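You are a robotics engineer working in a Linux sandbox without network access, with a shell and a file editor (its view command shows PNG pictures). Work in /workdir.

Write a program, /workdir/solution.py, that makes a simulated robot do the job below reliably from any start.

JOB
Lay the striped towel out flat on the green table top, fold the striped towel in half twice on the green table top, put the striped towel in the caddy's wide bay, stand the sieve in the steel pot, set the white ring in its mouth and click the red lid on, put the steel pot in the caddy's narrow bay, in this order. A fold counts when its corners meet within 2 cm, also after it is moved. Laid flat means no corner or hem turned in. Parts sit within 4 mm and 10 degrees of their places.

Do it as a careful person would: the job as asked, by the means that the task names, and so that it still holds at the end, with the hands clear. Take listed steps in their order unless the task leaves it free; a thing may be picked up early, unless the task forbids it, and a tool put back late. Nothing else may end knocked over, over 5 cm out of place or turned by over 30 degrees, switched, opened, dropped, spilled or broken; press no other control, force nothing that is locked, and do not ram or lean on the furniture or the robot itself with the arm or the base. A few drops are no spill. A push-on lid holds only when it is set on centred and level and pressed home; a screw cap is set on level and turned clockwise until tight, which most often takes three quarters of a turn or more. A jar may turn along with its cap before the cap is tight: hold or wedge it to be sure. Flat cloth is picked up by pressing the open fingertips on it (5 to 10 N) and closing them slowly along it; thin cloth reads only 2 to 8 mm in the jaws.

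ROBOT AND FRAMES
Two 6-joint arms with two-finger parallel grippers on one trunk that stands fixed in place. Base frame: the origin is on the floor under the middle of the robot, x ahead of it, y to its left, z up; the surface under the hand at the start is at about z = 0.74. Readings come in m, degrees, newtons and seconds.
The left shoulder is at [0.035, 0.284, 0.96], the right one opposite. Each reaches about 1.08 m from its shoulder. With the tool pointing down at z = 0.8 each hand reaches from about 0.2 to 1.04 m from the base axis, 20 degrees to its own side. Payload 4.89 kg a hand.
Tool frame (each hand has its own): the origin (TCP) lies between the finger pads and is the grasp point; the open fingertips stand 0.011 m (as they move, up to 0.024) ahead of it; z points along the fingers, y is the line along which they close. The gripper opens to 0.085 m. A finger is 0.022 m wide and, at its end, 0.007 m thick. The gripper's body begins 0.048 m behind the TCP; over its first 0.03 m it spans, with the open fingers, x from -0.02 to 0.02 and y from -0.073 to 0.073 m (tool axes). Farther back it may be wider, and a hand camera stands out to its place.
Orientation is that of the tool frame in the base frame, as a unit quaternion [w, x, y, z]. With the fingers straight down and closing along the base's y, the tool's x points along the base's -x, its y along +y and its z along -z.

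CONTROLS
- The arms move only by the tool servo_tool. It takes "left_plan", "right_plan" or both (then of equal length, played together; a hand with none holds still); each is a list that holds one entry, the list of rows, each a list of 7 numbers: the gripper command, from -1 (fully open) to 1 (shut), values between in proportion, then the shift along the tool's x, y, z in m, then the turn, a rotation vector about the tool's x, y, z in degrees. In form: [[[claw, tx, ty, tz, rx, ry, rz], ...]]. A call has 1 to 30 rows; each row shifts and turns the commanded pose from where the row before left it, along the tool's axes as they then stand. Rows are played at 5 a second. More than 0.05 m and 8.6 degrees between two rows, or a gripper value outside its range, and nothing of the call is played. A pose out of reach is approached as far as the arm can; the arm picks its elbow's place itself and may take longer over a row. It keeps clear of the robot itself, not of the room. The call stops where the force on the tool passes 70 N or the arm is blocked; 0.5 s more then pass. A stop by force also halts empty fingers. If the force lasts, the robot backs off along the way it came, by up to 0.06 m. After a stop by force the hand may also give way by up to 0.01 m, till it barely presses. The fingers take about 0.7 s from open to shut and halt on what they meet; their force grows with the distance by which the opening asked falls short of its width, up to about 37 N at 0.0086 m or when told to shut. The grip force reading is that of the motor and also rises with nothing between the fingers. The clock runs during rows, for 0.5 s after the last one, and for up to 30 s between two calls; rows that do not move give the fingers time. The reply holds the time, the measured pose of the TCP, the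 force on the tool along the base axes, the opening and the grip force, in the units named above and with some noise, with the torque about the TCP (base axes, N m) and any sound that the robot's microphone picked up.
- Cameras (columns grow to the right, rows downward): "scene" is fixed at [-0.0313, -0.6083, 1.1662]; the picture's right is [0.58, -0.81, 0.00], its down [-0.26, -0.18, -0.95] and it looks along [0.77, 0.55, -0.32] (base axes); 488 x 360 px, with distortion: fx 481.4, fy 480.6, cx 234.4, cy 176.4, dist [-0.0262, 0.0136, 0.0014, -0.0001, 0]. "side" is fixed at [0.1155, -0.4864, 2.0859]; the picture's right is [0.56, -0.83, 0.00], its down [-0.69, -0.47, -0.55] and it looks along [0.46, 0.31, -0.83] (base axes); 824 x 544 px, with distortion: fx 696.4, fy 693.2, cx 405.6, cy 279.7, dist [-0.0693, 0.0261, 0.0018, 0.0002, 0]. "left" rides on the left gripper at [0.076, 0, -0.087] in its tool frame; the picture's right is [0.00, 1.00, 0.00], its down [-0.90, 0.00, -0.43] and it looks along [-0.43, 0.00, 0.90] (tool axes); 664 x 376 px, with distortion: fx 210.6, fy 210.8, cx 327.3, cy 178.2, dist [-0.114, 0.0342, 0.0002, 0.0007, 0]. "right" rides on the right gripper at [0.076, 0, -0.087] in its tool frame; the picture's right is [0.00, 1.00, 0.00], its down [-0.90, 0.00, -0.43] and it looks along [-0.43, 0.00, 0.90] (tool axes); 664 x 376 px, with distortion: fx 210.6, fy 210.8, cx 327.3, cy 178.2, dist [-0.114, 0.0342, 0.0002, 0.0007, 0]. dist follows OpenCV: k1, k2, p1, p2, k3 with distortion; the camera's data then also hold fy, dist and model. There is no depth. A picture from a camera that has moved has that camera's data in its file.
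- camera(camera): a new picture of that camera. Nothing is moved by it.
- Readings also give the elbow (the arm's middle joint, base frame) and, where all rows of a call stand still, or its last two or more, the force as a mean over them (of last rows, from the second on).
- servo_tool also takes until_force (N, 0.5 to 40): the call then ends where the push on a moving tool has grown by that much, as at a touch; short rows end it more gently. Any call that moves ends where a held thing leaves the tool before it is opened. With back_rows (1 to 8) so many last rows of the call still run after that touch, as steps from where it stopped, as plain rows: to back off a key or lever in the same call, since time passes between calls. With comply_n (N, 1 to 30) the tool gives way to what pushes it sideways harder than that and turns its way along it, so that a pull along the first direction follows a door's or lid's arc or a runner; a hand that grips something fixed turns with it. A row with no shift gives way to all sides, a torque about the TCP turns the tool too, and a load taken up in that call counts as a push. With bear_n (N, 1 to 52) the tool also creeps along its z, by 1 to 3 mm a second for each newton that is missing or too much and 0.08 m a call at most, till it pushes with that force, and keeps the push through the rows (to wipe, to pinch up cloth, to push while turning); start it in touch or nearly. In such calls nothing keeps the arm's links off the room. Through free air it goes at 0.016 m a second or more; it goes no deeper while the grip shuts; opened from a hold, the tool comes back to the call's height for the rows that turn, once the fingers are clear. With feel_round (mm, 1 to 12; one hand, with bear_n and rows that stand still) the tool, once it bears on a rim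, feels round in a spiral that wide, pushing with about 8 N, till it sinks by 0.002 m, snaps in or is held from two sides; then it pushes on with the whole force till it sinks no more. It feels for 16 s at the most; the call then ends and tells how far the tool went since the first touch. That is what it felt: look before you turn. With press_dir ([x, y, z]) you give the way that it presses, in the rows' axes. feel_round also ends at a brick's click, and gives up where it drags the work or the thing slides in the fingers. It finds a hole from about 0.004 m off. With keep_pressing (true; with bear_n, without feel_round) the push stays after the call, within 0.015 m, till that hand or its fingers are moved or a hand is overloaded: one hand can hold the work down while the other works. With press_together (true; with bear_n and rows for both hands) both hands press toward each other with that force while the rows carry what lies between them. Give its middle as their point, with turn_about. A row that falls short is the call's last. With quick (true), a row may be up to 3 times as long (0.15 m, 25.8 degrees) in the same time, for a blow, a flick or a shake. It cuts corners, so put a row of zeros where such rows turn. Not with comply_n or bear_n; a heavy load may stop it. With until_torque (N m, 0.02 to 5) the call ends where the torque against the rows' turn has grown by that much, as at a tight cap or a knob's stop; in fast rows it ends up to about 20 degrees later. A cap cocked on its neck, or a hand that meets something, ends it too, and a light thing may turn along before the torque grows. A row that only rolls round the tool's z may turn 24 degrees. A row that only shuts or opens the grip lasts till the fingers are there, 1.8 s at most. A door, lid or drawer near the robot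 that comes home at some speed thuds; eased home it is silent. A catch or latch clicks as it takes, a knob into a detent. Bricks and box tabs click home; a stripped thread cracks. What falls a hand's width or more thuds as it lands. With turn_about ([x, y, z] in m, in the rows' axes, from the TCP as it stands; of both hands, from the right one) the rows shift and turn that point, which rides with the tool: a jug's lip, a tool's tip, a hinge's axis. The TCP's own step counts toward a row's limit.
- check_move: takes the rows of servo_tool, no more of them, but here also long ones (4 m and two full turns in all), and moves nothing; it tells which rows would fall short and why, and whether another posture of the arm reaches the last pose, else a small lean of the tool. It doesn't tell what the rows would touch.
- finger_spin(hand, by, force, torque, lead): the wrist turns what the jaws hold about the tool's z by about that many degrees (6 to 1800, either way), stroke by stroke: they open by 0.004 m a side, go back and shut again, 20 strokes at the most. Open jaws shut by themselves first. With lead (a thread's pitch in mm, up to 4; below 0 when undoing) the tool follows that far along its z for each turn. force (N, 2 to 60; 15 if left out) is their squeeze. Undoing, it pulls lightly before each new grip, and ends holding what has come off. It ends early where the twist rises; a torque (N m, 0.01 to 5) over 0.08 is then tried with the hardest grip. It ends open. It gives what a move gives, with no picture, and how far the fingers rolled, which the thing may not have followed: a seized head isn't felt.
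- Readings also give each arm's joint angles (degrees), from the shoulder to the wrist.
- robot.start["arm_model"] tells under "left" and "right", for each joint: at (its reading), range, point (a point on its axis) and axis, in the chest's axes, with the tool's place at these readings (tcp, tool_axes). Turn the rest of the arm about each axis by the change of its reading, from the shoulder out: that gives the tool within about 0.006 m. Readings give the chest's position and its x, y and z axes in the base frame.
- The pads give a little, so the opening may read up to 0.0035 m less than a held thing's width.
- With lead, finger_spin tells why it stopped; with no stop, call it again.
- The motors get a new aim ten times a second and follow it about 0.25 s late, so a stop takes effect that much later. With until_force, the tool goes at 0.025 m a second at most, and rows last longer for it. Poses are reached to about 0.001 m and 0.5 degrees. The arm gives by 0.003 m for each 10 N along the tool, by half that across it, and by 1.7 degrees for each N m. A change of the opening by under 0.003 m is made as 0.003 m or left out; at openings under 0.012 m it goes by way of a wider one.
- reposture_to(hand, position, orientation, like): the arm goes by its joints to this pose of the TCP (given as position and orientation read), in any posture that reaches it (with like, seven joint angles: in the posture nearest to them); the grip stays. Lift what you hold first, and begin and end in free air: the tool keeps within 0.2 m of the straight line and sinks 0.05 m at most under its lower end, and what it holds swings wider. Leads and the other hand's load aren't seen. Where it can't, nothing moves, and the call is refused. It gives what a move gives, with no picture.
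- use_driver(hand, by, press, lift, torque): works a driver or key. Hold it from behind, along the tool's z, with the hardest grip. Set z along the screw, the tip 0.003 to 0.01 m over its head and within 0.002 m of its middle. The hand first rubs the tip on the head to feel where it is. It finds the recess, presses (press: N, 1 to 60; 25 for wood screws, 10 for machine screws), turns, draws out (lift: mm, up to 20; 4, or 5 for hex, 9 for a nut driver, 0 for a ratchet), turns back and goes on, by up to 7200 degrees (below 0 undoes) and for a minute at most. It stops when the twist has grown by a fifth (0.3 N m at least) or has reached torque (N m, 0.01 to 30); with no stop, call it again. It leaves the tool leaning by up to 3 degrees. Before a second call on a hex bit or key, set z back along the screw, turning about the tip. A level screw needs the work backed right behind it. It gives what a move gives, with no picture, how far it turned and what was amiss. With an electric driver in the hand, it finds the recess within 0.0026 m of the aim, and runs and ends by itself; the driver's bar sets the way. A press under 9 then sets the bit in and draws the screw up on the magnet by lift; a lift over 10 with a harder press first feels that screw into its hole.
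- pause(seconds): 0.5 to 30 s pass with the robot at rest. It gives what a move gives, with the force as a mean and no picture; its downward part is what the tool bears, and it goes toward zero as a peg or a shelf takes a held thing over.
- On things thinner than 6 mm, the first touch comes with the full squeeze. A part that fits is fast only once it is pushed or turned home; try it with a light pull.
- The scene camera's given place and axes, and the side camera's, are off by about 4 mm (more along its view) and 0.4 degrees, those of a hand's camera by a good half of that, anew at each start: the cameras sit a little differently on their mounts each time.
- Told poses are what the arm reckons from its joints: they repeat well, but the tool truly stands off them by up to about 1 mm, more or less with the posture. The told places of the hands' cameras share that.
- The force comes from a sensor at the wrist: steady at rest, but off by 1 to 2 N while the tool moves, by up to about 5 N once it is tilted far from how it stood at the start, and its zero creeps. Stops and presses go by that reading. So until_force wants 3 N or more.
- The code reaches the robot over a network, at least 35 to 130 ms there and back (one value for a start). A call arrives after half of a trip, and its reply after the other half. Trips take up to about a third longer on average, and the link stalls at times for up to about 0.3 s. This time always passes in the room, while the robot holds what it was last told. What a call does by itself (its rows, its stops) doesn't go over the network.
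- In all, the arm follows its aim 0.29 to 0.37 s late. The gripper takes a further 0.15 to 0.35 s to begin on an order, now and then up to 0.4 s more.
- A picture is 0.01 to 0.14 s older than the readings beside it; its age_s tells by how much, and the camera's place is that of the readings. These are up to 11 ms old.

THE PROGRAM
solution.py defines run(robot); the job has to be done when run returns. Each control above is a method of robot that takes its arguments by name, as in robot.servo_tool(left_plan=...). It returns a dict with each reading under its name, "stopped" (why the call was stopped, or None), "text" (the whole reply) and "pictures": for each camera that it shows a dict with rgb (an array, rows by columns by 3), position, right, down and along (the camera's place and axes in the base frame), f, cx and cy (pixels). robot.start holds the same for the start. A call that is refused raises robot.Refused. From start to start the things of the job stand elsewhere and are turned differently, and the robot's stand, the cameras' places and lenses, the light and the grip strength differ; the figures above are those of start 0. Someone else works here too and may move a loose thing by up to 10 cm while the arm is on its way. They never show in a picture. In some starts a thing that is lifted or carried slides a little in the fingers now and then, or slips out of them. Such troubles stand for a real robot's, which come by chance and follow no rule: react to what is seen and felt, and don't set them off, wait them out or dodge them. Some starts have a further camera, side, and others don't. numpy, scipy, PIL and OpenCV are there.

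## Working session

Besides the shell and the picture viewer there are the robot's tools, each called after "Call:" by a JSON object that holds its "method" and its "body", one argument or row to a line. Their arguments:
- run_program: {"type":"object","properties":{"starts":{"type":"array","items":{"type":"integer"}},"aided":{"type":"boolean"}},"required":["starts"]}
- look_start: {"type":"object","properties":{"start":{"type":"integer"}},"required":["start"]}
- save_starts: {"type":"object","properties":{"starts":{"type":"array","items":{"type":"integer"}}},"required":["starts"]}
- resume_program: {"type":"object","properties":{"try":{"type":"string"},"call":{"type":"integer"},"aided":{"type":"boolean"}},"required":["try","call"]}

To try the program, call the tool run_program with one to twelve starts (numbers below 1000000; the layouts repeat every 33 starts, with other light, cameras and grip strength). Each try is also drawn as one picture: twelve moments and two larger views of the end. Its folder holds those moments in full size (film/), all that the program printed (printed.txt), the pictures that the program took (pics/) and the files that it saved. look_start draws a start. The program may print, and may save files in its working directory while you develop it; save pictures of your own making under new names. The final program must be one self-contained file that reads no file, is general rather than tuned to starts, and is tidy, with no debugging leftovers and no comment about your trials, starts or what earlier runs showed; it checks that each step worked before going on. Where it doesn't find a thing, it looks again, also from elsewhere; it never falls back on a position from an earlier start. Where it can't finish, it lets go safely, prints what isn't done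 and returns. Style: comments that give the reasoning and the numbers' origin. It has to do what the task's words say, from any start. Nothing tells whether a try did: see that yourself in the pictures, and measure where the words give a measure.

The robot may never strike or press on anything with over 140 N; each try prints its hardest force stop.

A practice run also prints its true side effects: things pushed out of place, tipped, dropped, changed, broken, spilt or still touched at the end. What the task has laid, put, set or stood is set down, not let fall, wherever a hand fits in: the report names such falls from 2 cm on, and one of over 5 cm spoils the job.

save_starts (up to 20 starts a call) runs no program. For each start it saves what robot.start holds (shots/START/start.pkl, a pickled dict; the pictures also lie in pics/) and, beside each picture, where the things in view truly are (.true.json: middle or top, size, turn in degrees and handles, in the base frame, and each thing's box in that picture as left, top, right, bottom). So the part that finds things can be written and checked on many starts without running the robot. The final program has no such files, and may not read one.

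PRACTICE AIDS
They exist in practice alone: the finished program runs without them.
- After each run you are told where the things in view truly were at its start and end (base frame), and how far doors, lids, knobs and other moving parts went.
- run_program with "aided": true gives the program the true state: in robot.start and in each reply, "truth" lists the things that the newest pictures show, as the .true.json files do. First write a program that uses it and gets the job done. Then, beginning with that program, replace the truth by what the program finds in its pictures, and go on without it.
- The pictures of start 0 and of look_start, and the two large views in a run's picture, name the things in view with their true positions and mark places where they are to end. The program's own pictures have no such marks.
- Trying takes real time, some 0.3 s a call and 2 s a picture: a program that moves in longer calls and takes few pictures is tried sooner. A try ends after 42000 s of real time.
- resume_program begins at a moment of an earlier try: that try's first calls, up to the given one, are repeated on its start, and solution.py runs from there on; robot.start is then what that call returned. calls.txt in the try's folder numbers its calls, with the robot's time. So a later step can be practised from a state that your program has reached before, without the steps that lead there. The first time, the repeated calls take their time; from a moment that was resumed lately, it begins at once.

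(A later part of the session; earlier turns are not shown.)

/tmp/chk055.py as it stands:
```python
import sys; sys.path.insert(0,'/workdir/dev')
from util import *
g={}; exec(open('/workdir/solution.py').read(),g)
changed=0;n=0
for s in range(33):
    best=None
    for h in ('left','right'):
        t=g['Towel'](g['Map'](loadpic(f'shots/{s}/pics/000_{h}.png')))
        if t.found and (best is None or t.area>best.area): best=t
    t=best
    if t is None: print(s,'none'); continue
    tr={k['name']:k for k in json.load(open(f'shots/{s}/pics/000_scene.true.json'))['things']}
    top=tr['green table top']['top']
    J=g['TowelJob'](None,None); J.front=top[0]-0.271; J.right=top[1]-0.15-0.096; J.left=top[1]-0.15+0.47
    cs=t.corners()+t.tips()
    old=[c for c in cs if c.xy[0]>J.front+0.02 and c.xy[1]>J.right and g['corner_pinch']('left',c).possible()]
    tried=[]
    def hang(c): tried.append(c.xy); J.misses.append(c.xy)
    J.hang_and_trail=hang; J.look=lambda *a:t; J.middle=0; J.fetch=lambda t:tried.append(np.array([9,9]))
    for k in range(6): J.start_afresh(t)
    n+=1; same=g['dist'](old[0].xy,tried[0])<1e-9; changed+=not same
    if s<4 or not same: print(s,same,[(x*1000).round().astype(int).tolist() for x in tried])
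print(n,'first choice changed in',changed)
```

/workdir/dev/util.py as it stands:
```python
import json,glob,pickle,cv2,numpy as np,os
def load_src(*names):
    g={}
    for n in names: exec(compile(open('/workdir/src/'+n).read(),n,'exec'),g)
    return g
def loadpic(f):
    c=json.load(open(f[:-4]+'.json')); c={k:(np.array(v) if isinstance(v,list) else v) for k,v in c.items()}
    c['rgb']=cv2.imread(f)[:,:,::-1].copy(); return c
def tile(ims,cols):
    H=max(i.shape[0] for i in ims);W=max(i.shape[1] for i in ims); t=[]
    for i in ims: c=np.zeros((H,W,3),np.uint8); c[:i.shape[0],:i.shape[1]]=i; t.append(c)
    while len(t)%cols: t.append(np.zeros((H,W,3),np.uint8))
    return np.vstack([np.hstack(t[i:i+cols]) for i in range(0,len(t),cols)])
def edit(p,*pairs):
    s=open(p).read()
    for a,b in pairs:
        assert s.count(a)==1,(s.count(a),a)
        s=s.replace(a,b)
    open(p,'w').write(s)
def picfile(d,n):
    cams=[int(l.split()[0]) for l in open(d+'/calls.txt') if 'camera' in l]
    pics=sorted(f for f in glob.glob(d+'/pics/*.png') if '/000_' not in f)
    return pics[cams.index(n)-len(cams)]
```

```bash
cd /workdir && python3 - <<'E'
import sys; sys.path.insert(0,'dev')
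from util import edit
edit('/tmp/chk055.py',("tr={k['name']:k for k in json.load(open(f'shots/{s}/pics/000_scene.true.json'))['things']}","tr={k['name']:k for f in glob.glob(f'shots/{s}/pics/*.true.json') for k in json.load(open(f))['things']}"),
("top=tr['green table top']['top']","top=next((v['top'] for k,v in tr.items() if 'table' in k and 'top' in v),None)\n    if top is None: print(s,list(tr)); continue"))
E
python3 /tmp/chk055.py
```

```text
0 True [[914, 62], [914, 62], [1048, 258], [1048, 258], [784, 188], [784, 188]]
1 True [[794, 238], [794, 238], [1044, 326], [1044, 326], [770, 272], [770, 272]]
2 True [[1005, 356], [1005, 356], [851, 201], [851, 201], [856, 282], [856, 282]]
3 True [[808, 280], [808, 280], [816, 205], [816, 205], [1072, 248], [1072, 248]]
19 ['striped towel', "caddy's wide bay", 'steel pot', 'brass sieve', 'splash ring', 'washer lid', "caddy's narrow bay"]
32 first choice changed in 0
```

Call:
{"method": "run_program", "body": {
  "starts": [390,391,392,393,394,395,396,397,398,408,412,417],
  "aided": false
}}

```text
start 390: the program ran to its end; ended at 365 s after 201 calls; force stops 0; side effects: none; picture: runs/055_start390/film.png
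truly, at the start (base frame, m): striped towel middle [0.862, 0.21, 0.762], its own corners [[0.755, 0.163, 0.746], [0.822, 0.217, 0.741], [0.987, 0.282, 0.741], [0.909, 0.157, 0.761]], 19% lying open; green table top top [0.875, 0.15, 0.74], turned -90.0 degrees; caddy's wide bay top [0.905, -0.213, 0.745], turned -90.0 degrees; steel pot middle [0.715, -0.146, 0.768], turned 163.0 degrees; brass sieve middle [0.635, -0.184, 0.764], turned 153.0 degrees; splash ring middle [0.714, -0.22, 0.747], turned 173.0 degrees; washer lid middle [0.682, -0.379, 0.75], turned -115.0 degrees; caddy's narrow bay top [0.905, -0.34, 0.745], turned -90.0 degrees; wooden caddy middle [0.905, -0.25, 0.756], turned -90.0 degrees
truly, at the end (base frame, m): striped towel middle [0.905, -0.209, 0.749], its own corners [[0.807, -0.144, 0.757], [0.805, -0.147, 0.749], [0.802, -0.146, 0.748], [0.802, -0.146, 0.746]], 26% lying open; green table top top [0.875, 0.15, 0.74], turned -90.0 degrees; caddy's wide bay top [0.905, -0.212, 0.745], turned -90.0 degrees; steel pot middle [0.903, -0.342, 0.773], turned 163.0 degrees; brass sieve middle [0.903, -0.342, 0.773], turned 154.0 degrees; splash ring middle [0.903, -0.341, 0.802], turned 173.0 degrees; washer lid middle [0.903, -0.342, 0.802], turned -115.0 degrees; caddy's narrow bay top [0.905, -0.34, 0.745], turned -90.0 degrees; folded yellow t-shirt middle [0.808, 0.548, 0.77], turned -89.0 degrees; folded yellow t-shirt middle [0.803, 0.552, 0.75], turned -91.0 degrees; door lever middle [0.489, 0.772, 1.021], turned to -0.0 degrees (shut 0.0, open 40.0); wooden caddy middle [0.905, -0.25, 0.756], turned -90.0 degrees
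truly, parts that move: door lever turns from 0 (shut) to 40 (open) degrees: -0 at the start, -0 to -0 on the way, -0 at the end
The job is done.

start 391: the program ran to its end; ended at 375 s after 197 calls; force stops 0; side effects: none; picture: runs/055_start391/film.png
truly, at the start (base frame, m): striped towel middle [0.872, 0.18, 0.757], its own corners [[0.736, 0.118, 0.768], [0.823, 0.153, 0.741], [0.957, 0.261, 0.741], [0.924, 0.194, 0.752]], 25% lying open; green table top top [0.875, 0.15, 0.74], turned -90.0 degrees; caddy's wide bay top [0.905, -0.213, 0.745], turned -90.0 degrees; steel pot middle [0.729, -0.184, 0.768], turned 172.0 degrees; brass sieve middle [0.653, -0.191, 0.764], turned -65.0 degrees; splash ring middle [0.66, -0.266, 0.747], turned -22.0 degrees; washer lid middle [0.68, -0.353, 0.75], turned -73.0 degrees; caddy's narrow bay top [0.905, -0.34, 0.745], turned -90.0 degrees; wooden caddy middle [0.905, -0.25, 0.756], turned -90.0 degrees
truly, at the end (base frame, m): striped towel middle [0.908, -0.211, 0.749], its own corners [[0.806, -0.145, 0.749], [0.811, -0.142, 0.749], [0.809, -0.146, 0.746], [0.811, -0.147, 0.748]], 26% lying open; green table top top [0.875, 0.15, 0.74], turned -90.0 degrees; caddy's wide bay top [0.905, -0.213, 0.745], turned -90.0 degrees; steel pot middle [0.729, -0.184, 0.768], turned 172.0 degrees; brass sieve middle [0.877, -0.16, 0.76], turned -24.0 degrees; splash ring middle [0.66, -0.266, 0.747], turned -22.0 degrees; washer lid middle [0.68, -0.353, 0.75], turned -73.0 degrees; caddy's narrow bay top [0.905, -0.34, 0.745], turned -90.0 degrees; folded yellow t-shirt middle [0.808, 0.548, 0.77], turned -89.0 degrees; folded yellow t-shirt middle [0.803, 0.552, 0.75], turned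 -91.0 degrees; door lever middle [0.489, 0.772, 1.021], turned to -0.0 degrees (shut 0.0, open 40.0); wooden caddy middle [0.905, -0.25, 0.756], turned -90.0 degrees
truly, parts that move: door lever turns from 0 (shut) to 40 (open) degrees: -0 at the start, -0 to -0 on the way, -0 at the end
Stopped, as the sieve wasn't found standing on the table. Not done: putting the pot together; putting the pot in the narrow bay

start 392: the program ran to its end; ended at 587 s after 298 calls; force stops 0; side effects: none; picture: runs/055_start392/film.png
truly, at the start (base frame, m): striped towel middle [0.906, 0.158, 0.758], its own corners [[0.771, 0.143, 0.773], [0.868, 0.166, 0.741], [1.013, 0.236, 0.741], [0.919, 0.059, 0.741]], 25% lying open; green table top top [0.875, 0.15, 0.74], turned -90.0 degrees; caddy's wide bay top [0.905, -0.213, 0.745], turned -90.0 degrees; steel pot middle [0.719, -0.123, 0.768], turned 137.0 degrees; brass sieve middle [0.723, -0.301, 0.764], turned 58.0 degrees; splash ring middle [0.625, -0.145, 0.747], turned -91.0 degrees; washer lid middle [0.634, -0.25, 0.75], turned 47.0 degrees; caddy's narrow bay top [0.905, -0.34, 0.745], turned -90.0 degrees
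truly, at the end (base frame, m): striped towel middle [0.899, -0.207, 0.749], its own corners [[0.797, -0.146, 0.746], [0.797, -0.146, 0.748], [0.8, -0.145, 0.749], [0.803, -0.145, 0.757]], 26% lying open; green table top top [0.875, 0.15, 0.74], turned -90.0 degrees; caddy's wide bay top [0.905, -0.213, 0.745], turned -90.0 degrees; steel pot middle [0.904, -0.34, 0.773], turned 133.0 degrees; brass sieve middle [0.903, -0.339, 0.773], turned 53.0 degrees; splash ring middle [0.904, -0.34, 0.802], turned -96.0 degrees; washer lid middle [0.904, -0.34, 0.802], turned 46.0 degrees; caddy's narrow bay top [0.905, -0.34, 0.745], turned -90.0 degrees; folded yellow t-shirt middle [0.808, 0.548, 0.77], turned -89.0 degrees; folded yellow t-shirt middle [0.803, 0.552, 0.75], turned -91.0 degrees; door lever middle [0.489, 0.772, 1.021], turned to -0.0 degrees (shut 0.0, open 40.0); wooden caddy middle [0.905, -0.25, 0.756], turned -90.0 degrees
truly, parts that move: door lever turns from 0 (shut) to 40 (open) degrees: -0 at the start, -0 to -0 on the way, -0 at the end
The job is done.

start 393: the program ran to its end; ended at 534 s after 294 calls; force stops 0; side effects: none; picture: runs/055_start393/film.png
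truly, at the start (base frame, m): striped towel middle [0.861, 0.172, 0.761], its own corners [[0.759, 0.109, 0.755], [0.804, 0.19, 0.741], [0.954, 0.272, 0.741], [0.906, 0.094, 0.741]], 21% lying open; green table top top [0.875, 0.15, 0.74], turned -90.0 degrees; caddy's wide bay top [0.905, -0.213, 0.745], turned -90.0 degrees; steel pot middle [0.662, -0.129, 0.768], turned 10.0 degrees; brass sieve middle [0.714, -0.21, 0.764], turned 3.0 degrees; splash ring middle [0.693, -0.332, 0.747], turned 107.0 degrees; washer lid middle [0.64, -0.225, 0.75], turned -109.0 degrees; caddy's narrow bay top [0.905, -0.34, 0.745], turned -90.0 degrees; folded yellow t-shirt middle [0.808, 0.548, 0.77], turned -89.0 degrees; folded yellow t-shirt middle [0.803, 0.552, 0.75], turned -91.0 degrees; wooden caddy middle [0.905, -0.25, 0.756], turned -90.0 degrees
truly, at the end (base frame, m): striped towel middle [0.909, -0.209, 0.749], its own corners [[0.808, -0.145, 0.747], [0.808, -0.148, 0.75], [0.809, -0.143, 0.751], [0.815, -0.142, 0.756]], 26% lying open; green table top top [0.875, 0.15, 0.74], turned -90.0 degrees; caddy's wide bay top [0.905, -0.212, 0.745], turned -90.0 degrees; steel pot middle [0.906, -0.34, 0.773], turned 10.0 degrees; brass sieve middle [0.906, -0.341, 0.773], turned 3.0 degrees; splash ring middle [0.906, -0.341, 0.802], turned 107.0 degrees; washer lid middle [0.906, -0.34, 0.802], turned -109.0 degrees; caddy's narrow bay top [0.905, -0.34, 0.745], turned -90.0 degrees; folded yellow t-shirt middle [0.808, 0.548, 0.77], turned -89.0 degrees; folded yellow t-shirt middle [0.803, 0.552, 0.75], turned -91.0 degrees; door lever middle [0.489, 0.772, 1.021], turned to -0.0 degrees (shut 0.0, open 40.0); wooden caddy middle [0.905, -0.25, 0.756],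 turned -90.0 degrees
truly, parts that move: door lever turns from 0 (shut) to 40 (open) degrees: -0 at the start, -0 to -0 on the way, -0 at the end
The job is done.

start 394: the program ran to its end; ended at 448 s after 226 calls; force stops 0; side effects: none; picture: runs/055_start394/film.png
truly, at the start (base frame, m): striped towel middle [0.927, 0.206, 0.762], its own corners [[0.807, 0.177, 0.755], [0.88, 0.222, 0.741], [1.044, 0.27, 0.743], [0.923, 0.232, 0.795]], 19% lying open; green table top top [0.875, 0.15, 0.74], turned -90.0 degrees; caddy's wide bay top [0.905, -0.213, 0.745], turned -90.0 degrees; steel pot middle [0.663, -0.136, 0.768], turned -6.0 degrees; brass sieve middle [0.65, -0.217, 0.764], turned -103.0 degrees; splash ring middle [0.727, -0.236, 0.747], turned -101.0 degrees; washer lid middle [0.69, -0.319, 0.75], turned -51.0 degrees; caddy's narrow bay top [0.905, -0.34, 0.745], turned -90.0 degrees; wooden caddy middle [0.905, -0.25, 0.756], turned -90.0 degrees
truly, at the end (base frame, m): striped towel middle [0.903, -0.212, 0.749], its own corners [[0.804, -0.148, 0.756], [0.802, -0.149, 0.748], [0.8, -0.152, 0.747], [0.803, -0.149, 0.746]], 27% lying open; green table top top [0.875, 0.15, 0.74], turned -90.0 degrees; caddy's wide bay top [0.905, -0.213, 0.745], turned -90.0 degrees; steel pot middle [0.905, -0.338, 0.773], turned -1.0 degrees; brass sieve middle [0.905, -0.337, 0.773], turned -98.0 degrees; splash ring middle [0.904, -0.338, 0.802], turned -99.0 degrees; washer lid middle [0.905, -0.338, 0.802], turned -50.0 degrees; caddy's narrow bay top [0.905, -0.34, 0.745], turned -90.0 degrees; folded yellow t-shirt middle [0.808, 0.548, 0.77], turned -89.0 degrees; folded yellow t-shirt middle [0.803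, 0.552, 0.75], turned -91.0 degrees; door lever middle [0.489, 0.772, 1.021], turned to -0.0 degrees (shut 0.0, open 40.0); wooden caddy middle [0.905, -0.25, 0.756], turned -90.0 degrees
truly, parts that move: door lever turns from 0 (shut) to 40 (open) degrees: -0 at the start, -0 to -0 on the way, -0 at the end
The job is done.

start 395: the program ran to its end; ended at 340 s after 189 calls; force stops 0; side effects: none; picture: runs/055_start395/film.png
truly, at the start (base frame, m): striped towel middle [0.841, 0.138, 0.759], its own corners [[0.728, 0.1, 0.745], [0.8, 0.151, 0.741], [0.974, 0.224, 0.746], [0.884, 0.105, 0.744]], 23% lying open; caddy's wide bay top [0.905, -0.213, 0.745], turned -90.0 degrees; steel pot middle [0.722, -0.244, 0.768], turned -155.0 degrees; brass sieve middle [0.651, -0.293, 0.764], turned 173.0 degrees; splash ring middle [0.641, -0.186, 0.747], turned -28.0 degrees; washer lid middle [0.723, -0.368, 0.75], turned 0.0 degrees; caddy's narrow bay top [0.905, -0.34, 0.745], turned -90.0 degrees; wooden caddy middle [0.905, -0.25, 0.756], turned -90.0 degrees
truly, at the end (base frame, m): striped towel middle [0.909, -0.208, 0.749], its own corners [[0.812, -0.141, 0.756], [0.813, -0.143, 0.749], [0.809, -0.141, 0.747], [0.812, -0.143, 0.746]], 26% lying open; green table top top [0.875, 0.15, 0.74], turned -90.0 degrees; caddy's wide bay top [0.905, -0.213, 0.745], turned -90.0 degrees; steel pot middle [0.905, -0.342, 0.773], turned -153.0 degrees; brass sieve middle [0.904, -0.342, 0.773], turned 177.0 degrees; splash ring middle [0.904, -0.342, 0.802], turned -31.0 degrees; washer lid middle [0.905, -0.342, 0.802], turned 1.0 degrees; caddy's narrow bay top [0.905, -0.34, 0.745], turned -90.0 degrees; folded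 yellow t-shirt middle [0.808, 0.548, 0.77], turned -89.0 degrees; folded yellow t-shirt middle [0.803, 0.552, 0.75], turned -91.0 degrees; door lever middle [0.489, 0.772, 1.021], turned to -0.0 degrees (shut 0.0, open 40.0); wooden caddy middle [0.905, -0.25, 0.756], turned -90.0 degrees
truly, parts that move: door lever turns from 0 (shut) to 40 (open) degrees: -0 at the start, -0 to -0 on the way, -0 at the end
The job is done.

start 396: the program ran to its end; ended at 350 s after 214 calls; force stops 0; side effects: none; picture: runs/055_start396/film.png
truly, at the start (base frame, m): striped towel middle [0.906, 0.158, 0.758], its own corners [[0.771, 0.143, 0.773], [0.868, 0.166, 0.741], [1.013, 0.236, 0.741], [0.919, 0.059, 0.741]], 25% lying open; green table top top [0.875, 0.15, 0.74], turned -90.0 degrees; caddy's wide bay top [0.905, -0.213, 0.745], turned -90.0 degrees; steel pot middle [0.669, -0.248, 0.768], turned -95.0 degrees; brass sieve middle [0.625, -0.123, 0.764], turned 88.0 degrees; splash ring middle [0.701, -0.12, 0.747], turned -79.0 degrees; washer lid middle [0.679, -0.325, 0.75], turned 166.0 degrees; caddy's narrow bay top [0.905, -0.34, 0.745], turned -90.0 degrees
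truly, at the end (base frame, m): striped towel middle [0.904, -0.209, 0.749], its own corners [[0.804, -0.147, 0.753], [0.805, -0.145, 0.75], [0.801, -0.146, 0.749], [0.805, -0.146, 0.746]], 26% lying open; green table top top [0.875, 0.15, 0.74], turned -90.0 degrees; caddy's wide bay top [0.905, -0.213, 0.745], turned -90.0 degrees; steel pot middle [0.905, -0.338, 0.773], turned -96.0 degrees; brass sieve middle [0.905, -0.338, 0.773], turned 86.0 degrees; splash ring middle [0.904, -0.338, 0.802], turned -74.0 degrees; washer lid middle [0.905, -0.338, 0.802], turned 162.0 degrees; caddy's narrow bay top [0.905, -0.34, 0.745], turned -90.0 degrees; folded yellow t-shirt middle [0.808, 0.548, 0.77], turned -89.0 degrees; folded yellow t-shirt middle [0.803, 0.552, 0.75], turned -91.0 degrees; door lever middle [0.489, 0.772, 1.021], turned to -0.0 degrees (shut 0.0, open 40.0); wooden caddy middle [0.905, -0.25, 0.756], turned -90.0 degrees
truly, parts that move: door lever turns from 0 (shut) to 40 (open) degrees: -0 at the start, -0 to -0 on the way, -0 at the end
The job is done.

start 397: the program ran to its end; ended at 336 s after 192 calls; force stops 0; side effects: none; picture: runs/055_start397/film.png
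truly, at the start (base frame, m): striped towel middle [0.885, 0.292, 0.76], its own corners [[0.782, 0.235, 0.761], [0.839, 0.297, 0.741], [0.993, 0.381, 0.741], [0.931, 0.208, 0.741]], 22% lying open; green table top top [0.875, 0.2, 0.74], turned -90.0 degrees; caddy's wide bay top [0.905, -0.163, 0.745], turned -90.0 degrees; steel pot middle [0.725, -0.175, 0.768], turned 165.0 degrees; brass sieve middle [0.653, -0.161, 0.764], turned 76.0 degrees; splash ring middle [0.721, -0.248, 0.747], turned -175.0 degrees; washer lid middle [0.679, -0.323, 0.75], turned 89.0 degrees; caddy's narrow bay top [0.905, -0.29, 0.745], turned -90.0 degrees
truly, at the end (base frame, m): striped towel middle [0.904, -0.155, 0.749], its own corners [[0.803, -0.091, 0.756], [0.802, -0.094, 0.752], [0.803, -0.092, 0.751], [0.804, -0.094, 0.746]], 27% lying open; green table top top [0.875, 0.2, 0.74], turned -90.0 degrees; caddy's wide bay top [0.905, -0.163, 0.745], turned -90.0 degrees; steel pot middle [0.901, -0.29, 0.773], turned 164.0 degrees; brass sieve middle [0.901, -0.289, 0.773], turned 76.0 degrees; splash ring middle [0.901, -0.291, 0.802], turned -179.0 degrees; washer lid middle [0.901, -0.29, 0.802], turned 89.0 degrees; caddy's narrow bay top [0.905, -0.29, 0.745], turned -90.0 degrees; folded yellow t-shirt middle [0.808, 0.598, 0.77], turned -89.0 degrees; folded yellow t-shirt middle [0.803, 0.602, 0.75], turned -91.0 degrees; wooden caddy middle [0.905, -0.2, 0.756], turned -90.0 degrees
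truly, parts that move: door lever turns from 0 (shut) to 40 (open) degrees: -0 at the start, -0 to -0 on the way, -0 at the end
The job is done.

start 398: the program ran to its end; ended at 350 s after 186 calls; force stops 0; side effects: none; picture: runs/055_start398/film.png
truly, at the start (base frame, m): striped towel middle [0.968, 0.261, 0.76], its own corners [[0.838, 0.206, 0.758], [0.927, 0.228, 0.741], [1.053, 0.365, 0.741], [1.004, 0.356, 0.741]], 20% lying open; green table top top [0.875, 0.2, 0.74], turned -90.0 degrees; caddy's wide bay top [0.905, -0.163, 0.745], turned -90.0 degrees; steel pot middle [0.718, -0.111, 0.768], turned -159.0 degrees; brass sieve middle [0.667, -0.247, 0.764], turned 60.0 degrees; splash ring middle [0.624, -0.069, 0.747], turned -14.0 degrees; washer lid middle [0.669, -0.331, 0.75], turned 28.0 degrees; caddy's narrow bay top [0.905, -0.29, 0.745], turned -90.0 degrees; wooden caddy middle [0.905, -0.2, 0.756], turned -90.0 degrees
truly, at the end (base frame, m): striped towel middle [0.905, -0.16, 0.749], its own corners [[0.803, -0.1, 0.753], [0.808, -0.102, 0.754], [0.803, -0.1, 0.747], [0.802, -0.095, 0.751]], 26% lying open; green table top top [0.875, 0.2, 0.74], turned -90.0 degrees; caddy's wide bay top [0.905, -0.163, 0.745], turned -90.0 degrees; steel pot middle [0.902, -0.29, 0.773], turned -157.0 degrees; brass sieve middle [0.902, -0.291, 0.773], turned 62.0 degrees; splash ring middle [0.902, -0.289, 0.802], turned -13.0 degrees; washer lid middle [0.902, -0.29, 0.802], turned 29.0 degrees; caddy's narrow bay top [0.905, -0.29, 0.745], turned -90.0 degrees; folded yellow t-shirt middle [0.808, 0.598, 0.77], turned -89.0 degrees; folded yellow t-shirt middle [0.803, 0.602, 0.75], turned -91.0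 degrees; wooden caddy middle [0.905, -0.2, 0.756], turned -90.0 degrees; door lever middle [0.489, 0.822, 1.021], turned to -0.0 degrees (shut 0.0, open 40.0)
truly, parts that move: door lever turns from 0 (shut) to 40 (open) degrees: -0 at the start, -0 to -0 on the way, -0 at the end
The job is done.

start 408: the program ran to its end; ended at 357 s after 192 calls; force stops 0; side effects: none; picture: runs/055_start408/film.png
truly, at the start (base frame, m): striped towel middle [0.898, 0.276, 0.76], its own corners [[0.785, 0.215, 0.763], [0.846, 0.284, 0.741], [1.017, 0.369, 0.741], [0.942, 0.213, 0.746]], 22% lying open; green table top top [0.875, 0.2, 0.74], turned -90.0 degrees; caddy's wide bay top [0.905, -0.163, 0.745], turned -90.0 degrees; steel pot middle [0.728, -0.068, 0.768], turned -144.0 degrees; brass sieve middle [0.688, -0.16, 0.764], turned 74.0 degrees; splash ring middle [0.673, -0.23, 0.747], turned 97.0 degrees; washer lid middle [0.699, -0.32, 0.75], turned -58.0 degrees; caddy's narrow bay top [0.905, -0.29, 0.745], turned -90.0 degrees
truly, at the end (base frame, m): striped towel middle [0.905, -0.165, 0.749], its own corners [[0.807, -0.097, 0.755], [0.806, -0.098, 0.75], [0.807, -0.097, 0.748], [0.809, -0.098, 0.747]], 26% lying open; green table top top [0.875, 0.2, 0.74], turned -90.0 degrees; caddy's wide bay top [0.905, -0.163, 0.745], turned -90.0 degrees; steel pot middle [0.903, -0.292, 0.773], turned -147.0 degrees; brass sieve middle [0.904, -0.293, 0.773], turned 69.0 degrees; splash ring middle [0.903, -0.291, 0.802], turned 103.0 degrees; washer lid middle [0.903, -0.292, 0.802], turned -58.0 degrees; caddy's narrow bay top [0.905, -0.29, 0.745], turned -90.0 degrees; folded yellow t-shirt middle [0.808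, 0.598, 0.77], turned -89.0 degrees; folded yellow t-shirt middle [0.803, 0.602, 0.75], turned -91.0 degrees; wooden caddy middle [0.905, -0.2, 0.756], turned -90.0 degrees; door lever middle [0.489, 0.822, 1.021], turned to -0.0 degrees (shut 0.0, open 40.0)
truly, parts that move: door lever turns from 0 (shut) to 40 (open) degrees: -0 at the start, -0 to -0 on the way, -0 at the end
The job is done.

start 412: the program ran to its end; ended at 939 s after 442 calls; force stops 0; side effects: none; picture: runs/055_start412/film.png
truly, at the start (base frame, m): striped towel middle [0.852, 0.172, 0.762], its own corners [[0.741, 0.129, 0.749], [0.813, 0.181, 0.741], [0.977, 0.252, 0.741], [0.858, 0.241, 0.741]], 20% lying open; green table top top [0.875, 0.15, 0.74], turned -90.0 degrees; caddy's wide bay top [0.905, -0.213, 0.745], turned -90.0 degrees; steel pot middle [0.709, -0.12, 0.768], turned 140.0 degrees; brass sieve middle [0.723, -0.205, 0.764], turned 48.0 degrees; splash ring middle [0.659, -0.348, 0.747], turned 145.0 degrees; washer lid middle [0.644, -0.24, 0.75], turned -13.0 degrees; caddy's narrow bay top [0.905, -0.34, 0.745], turned -90.0 degrees; wooden caddy middle [0.905, -0.25, 0.756], turned -90.0 degrees
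truly, at the end (base frame, m): striped towel middle [0.908, -0.206, 0.749], its own corners [[0.81, -0.141, 0.757], [0.808, -0.144, 0.756], [0.804, -0.144, 0.747], [0.806, -0.142, 0.746]], 25% lying open; green table top top [0.875, 0.15, 0.74], turned -90.0 degrees; caddy's wide bay top [0.905, -0.213, 0.745], turned -90.0 degrees; steel pot middle [0.902, -0.342, 0.773], turned 140.0 degrees; brass sieve middle [0.903, -0.342, 0.773], turned 51.0 degrees; splash ring middle [0.902, -0.343, 0.802], turned 145.0 degrees; washer lid middle [0.902, -0.342, 0.802], turned -11.0 degrees; caddy's narrow bay top [0.905, -0.34, 0.745], turned -90.0 degrees; folded yellow t-shirt middle [0.808, 0.548, 0.77], turned -89.0 degrees; folded yellow t-shirt middle [0.803, 0.552, 0.75], turned -91.0 degrees; door lever middle [0.489, 0.772, 1.021], turned to -0.0 degrees (shut 0.0, open 40.0); wooden caddy middle [0.905, -0.25, 0.756], turned -90.0 degrees
truly, parts that move: door lever turns from 0 (shut) to 40 (open) degrees: -0 at the start, -0 to -0 on the way, -0 at the end
The job is done.

start 417: the program ran to its end; ended at 448 s after 230 calls; force stops 0; side effects: none; picture: runs/055_start417/film.png
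truly, at the start (base frame, m): striped towel middle [0.858, 0.152, 0.761], its own corners [[0.752, 0.105, 0.766], [0.814, 0.167, 0.741], [0.984, 0.227, 0.741], [0.87, 0.058, 0.741]], 22% lying open; green table top top [0.875, 0.15, 0.74], turned -90.0 degrees; caddy's wide bay top [0.905, -0.213, 0.745], turned -90.0 degrees; steel pot middle [0.723, -0.163, 0.768], turned 33.0 degrees; brass sieve middle [0.649, -0.128, 0.764], turned -121.0 degrees; splash ring middle [0.668, -0.246, 0.747], turned 4.0 degrees; washer lid middle [0.719, -0.36, 0.75], turned -111.0 degrees; caddy's narrow bay top [0.905, -0.34, 0.745], turned -90.0 degrees; folded yellow t-shirt middle [0.808, 0.548, 0.77], turned -89.0 degrees; folded yellow t-shirt middle [0.803, 0.552, 0.75], turned -91.0 degrees; wooden caddy middle [0.905, -0.25, 0.756], turned -90.0 degrees
truly, at the end (base frame, m): striped towel middle [0.901, -0.208, 0.749], its own corners [[0.802, -0.148, 0.747], [0.805, -0.145, 0.748], [0.798, -0.144, 0.758], [0.802, -0.141, 0.757]], 26% lying open; green table top top [0.875, 0.15, 0.74], turned -90.0 degrees; caddy's wide bay top [0.905, -0.213, 0.745], turned -90.0 degrees; steel pot middle [0.901, -0.343, 0.773], turned 35.0 degrees; brass sieve middle [0.9, -0.343, 0.773], turned -117.0 degrees; splash ring middle [0.901, -0.343, 0.802], turned 10.0 degrees; washer lid middle [0.901, -0.343, 0.802], turned -111.0 degrees; caddy's narrow bay top [0.905, -0.34, 0.745], turned -90.0 degrees; folded yellow t-shirt middle [0.808, 0.548, 0.77], turned -89.0 degrees; folded yellow t-shirt middle [0.803, 0.552, 0.75], turned -91.0 degrees; door lever middle [0.489, 0.772, 1.021], turned to -0.0 degrees (shut 0.0, open 40.0); wooden caddy middle [0.905, -0.25, 0.756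], turned -90.0 degrees
truly, parts that move: door lever turns from 0 (shut) to 40 (open) degrees: -0 at the start, -0 to -0 on the way, -0 at the end
The job is done.
```

```bash
cd /workdir && python3 - <<'E'
import numpy as np, itertools
C={390:[[0.807,-0.144,0.757],[0.805,-0.147,0.749],[0.802,-0.146,0.748],[0.802,-0.146,0.746]],
391:[[0.806,-0.145,0.749],[0.811,-0.142,0.749],[0.809,-0.146,0.746],[0.811,-0.147,0.748]],
392:[[0.797,-0.146,0.746],[0.797,-0.146,0.748],[0.8,-0.145,0.749],[0.803,-0.145,0.757]],
393:[[0.808,-0.145,0.747],[0.808,-0.148,0.75],[0.809,-0.143,0.751],[0.815,-0.142,0.756]],
394:[[0.804,-0.148,0.756],[0.802,-0.149,0.748],[0.8,-0.152,0.747],[0.803,-0.149,0.746]],
395:[[0.812,-0.141,0.756],[0.813,-0.143,0.749],[0.809,-0.141,0.747],[0.812,-0.143,0.746]],
396:[[0.804,-0.147,0.753],[0.805,-0.145,0.75],[0.801,-0.146,0.749],[0.805,-0.146,0.746]],
397:[[0.803,-0.091,0.756],[0.802,-0.094,0.752],[0.803,-0.092,0.751],[0.804,-0.094,0.746]],
398:[[0.803,-0.1,0.753],[0.808,-0.102,0.754],[0.803,-0.1,0.747],[0.802,-0.095,0.751]],
408:[[0.807,-0.097,0.755],[0.806,-0.098,0.75],[0.807,-0.097,0.748],[0.809,-0.098,0.747]],
412:[[0.81,-0.141,0.757],[0.808,-0.144,0.756],[0.804,-0.144,0.747],[0.806,-0.142,0.746]],
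417:[[0.802,-0.148,0.747],[0.805,-0.145,0.748],[0.798,-0.144,0.758],[0.802,-0.141,0.757]]}
for s,c in C.items():
    c=np.array(c); print(s,round(1000*max(np.linalg.norm(a-b) for a,b in itertools.combinations(c,2)),1),end='; ')
E
echo; tail -75 runs/055_start391/calls.txt | tr '\n' ';'; ls runs/055_start391/film runs/055_start391/pics | tr '\n' ' ' | sed 's/[0-9a-z_]*\.json //g'
```

```text
390 12.2; 391 5.8; 392 12.6; 393 11.8; 394 10.6; 395 10.2; 396 7.1; 397 10.5; 398 9.7; 408 8.3; 412 12.0; 417 12.4; 
123 247.4 s servo_tool;124 251.9 s servo_tool;125 253.2 s servo_tool;126 255.5 s servo_tool;127 255.6 s camera;128 257.8 s servo_tool;129 257.9 s camera;130 259.5 s servo_tool;131 261.6 s servo_tool;132 262.9 s servo_tool;133 264.9 s servo_tool;134 267.2 s servo_tool;135 270.4 s servo_tool;136 275.6 s servo_tool;137 275.6 s camera;138 277.8 s servo_tool;139 280.6 s servo_tool;140 283.1 s servo_tool;141 283.2 s camera;142 284.8 s servo_tool;143 284.9 s camera;144 287.9 s servo_tool;145 289.5 s servo_tool;146 295.8 s servo_tool;147 297.1 s servo_tool;148 299.3 s servo_tool;149 299.4 s camera;150 301.9 s servo_tool;151 303.5 s servo_tool;152 303.6 s camera;153 306.6 s servo_tool;154 306.7 s camera;155 309.2 s servo_tool;156 311.4 s servo_tool;157 312.7 s servo_tool;158 314.4 s servo_tool;159 316.8 s servo_tool;160 320.1 s servo_tool;161 326.7 s servo_tool;162 332.2 s servo_tool;163 335.2 s servo_tool;164 337.7 s servo_tool;165 337.8 s camera;166 339.0 s servo_tool;167 339.1 s camera;168 340.5 s servo_tool;169 340.6 s camera;170 342.8 s servo_tool;171 342.9 s camera;172 345.9 s servo_tool;173 346.0 s camera;174 347.4 s servo_tool;175 347.5 s camera;176 350.5 s servo_tool;177 351.7 s servo_tool;178 353.6 s servo_tool;179 355.9 s servo_tool;180 355.9 s camera;181 357.4 s servo_tool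;182 358.7 s servo_tool;183 359.8 s servo_tool;184 359.9 s camera;185 361.3 s servo_tool;186 361.4 s camera;187 363.5 s servo_tool;188 363.5 s camera;189 365.5 s servo_tool;190 365.6 s camera;191 367.6 s servo_tool;192 367.7 s camera;193 369.7 s servo_tool;194 369.8 s camera;195 371.8 s servo_tool;196 371.9 s camera;197 375.1 s servo_tool;runs/055_start391/film: 00_0s.png 01_22s.png 02_50s.png 03_72s.png 04_94s.png 05_122s.png 06_147s.png 07_186s.png 08_220s.png 09_259s.png 10_332s.png 11_375s.png  runs/055_start391/pics: 000_left.png 000_right.png 000_scene.png 000_side.png 002_left.png 004_left.png 014_right.png 026_left.png 039_left.png 052_left.png 062_right.png 074_left.png 087_left.png 090_left.png 091_right.png 106_left.png 109_left.png 110_right.png 126_left.png 128_left.png 130_left.png 132_left.png 133_right.png 143_left.png 144_right.png 149_left.png 156_left.png 158_left.png 168_left.png 172_left.png 174_left.png 181_left.png 184_right.png 186_right.png 199_right.png 201_right.png 203_right.png 205_right.png 207_right.png 209_right.png 215_right.png 219_right.png 221_right.png 223_right.png 225_right.png 227_right.png 230_right.png 232_right.png 
```

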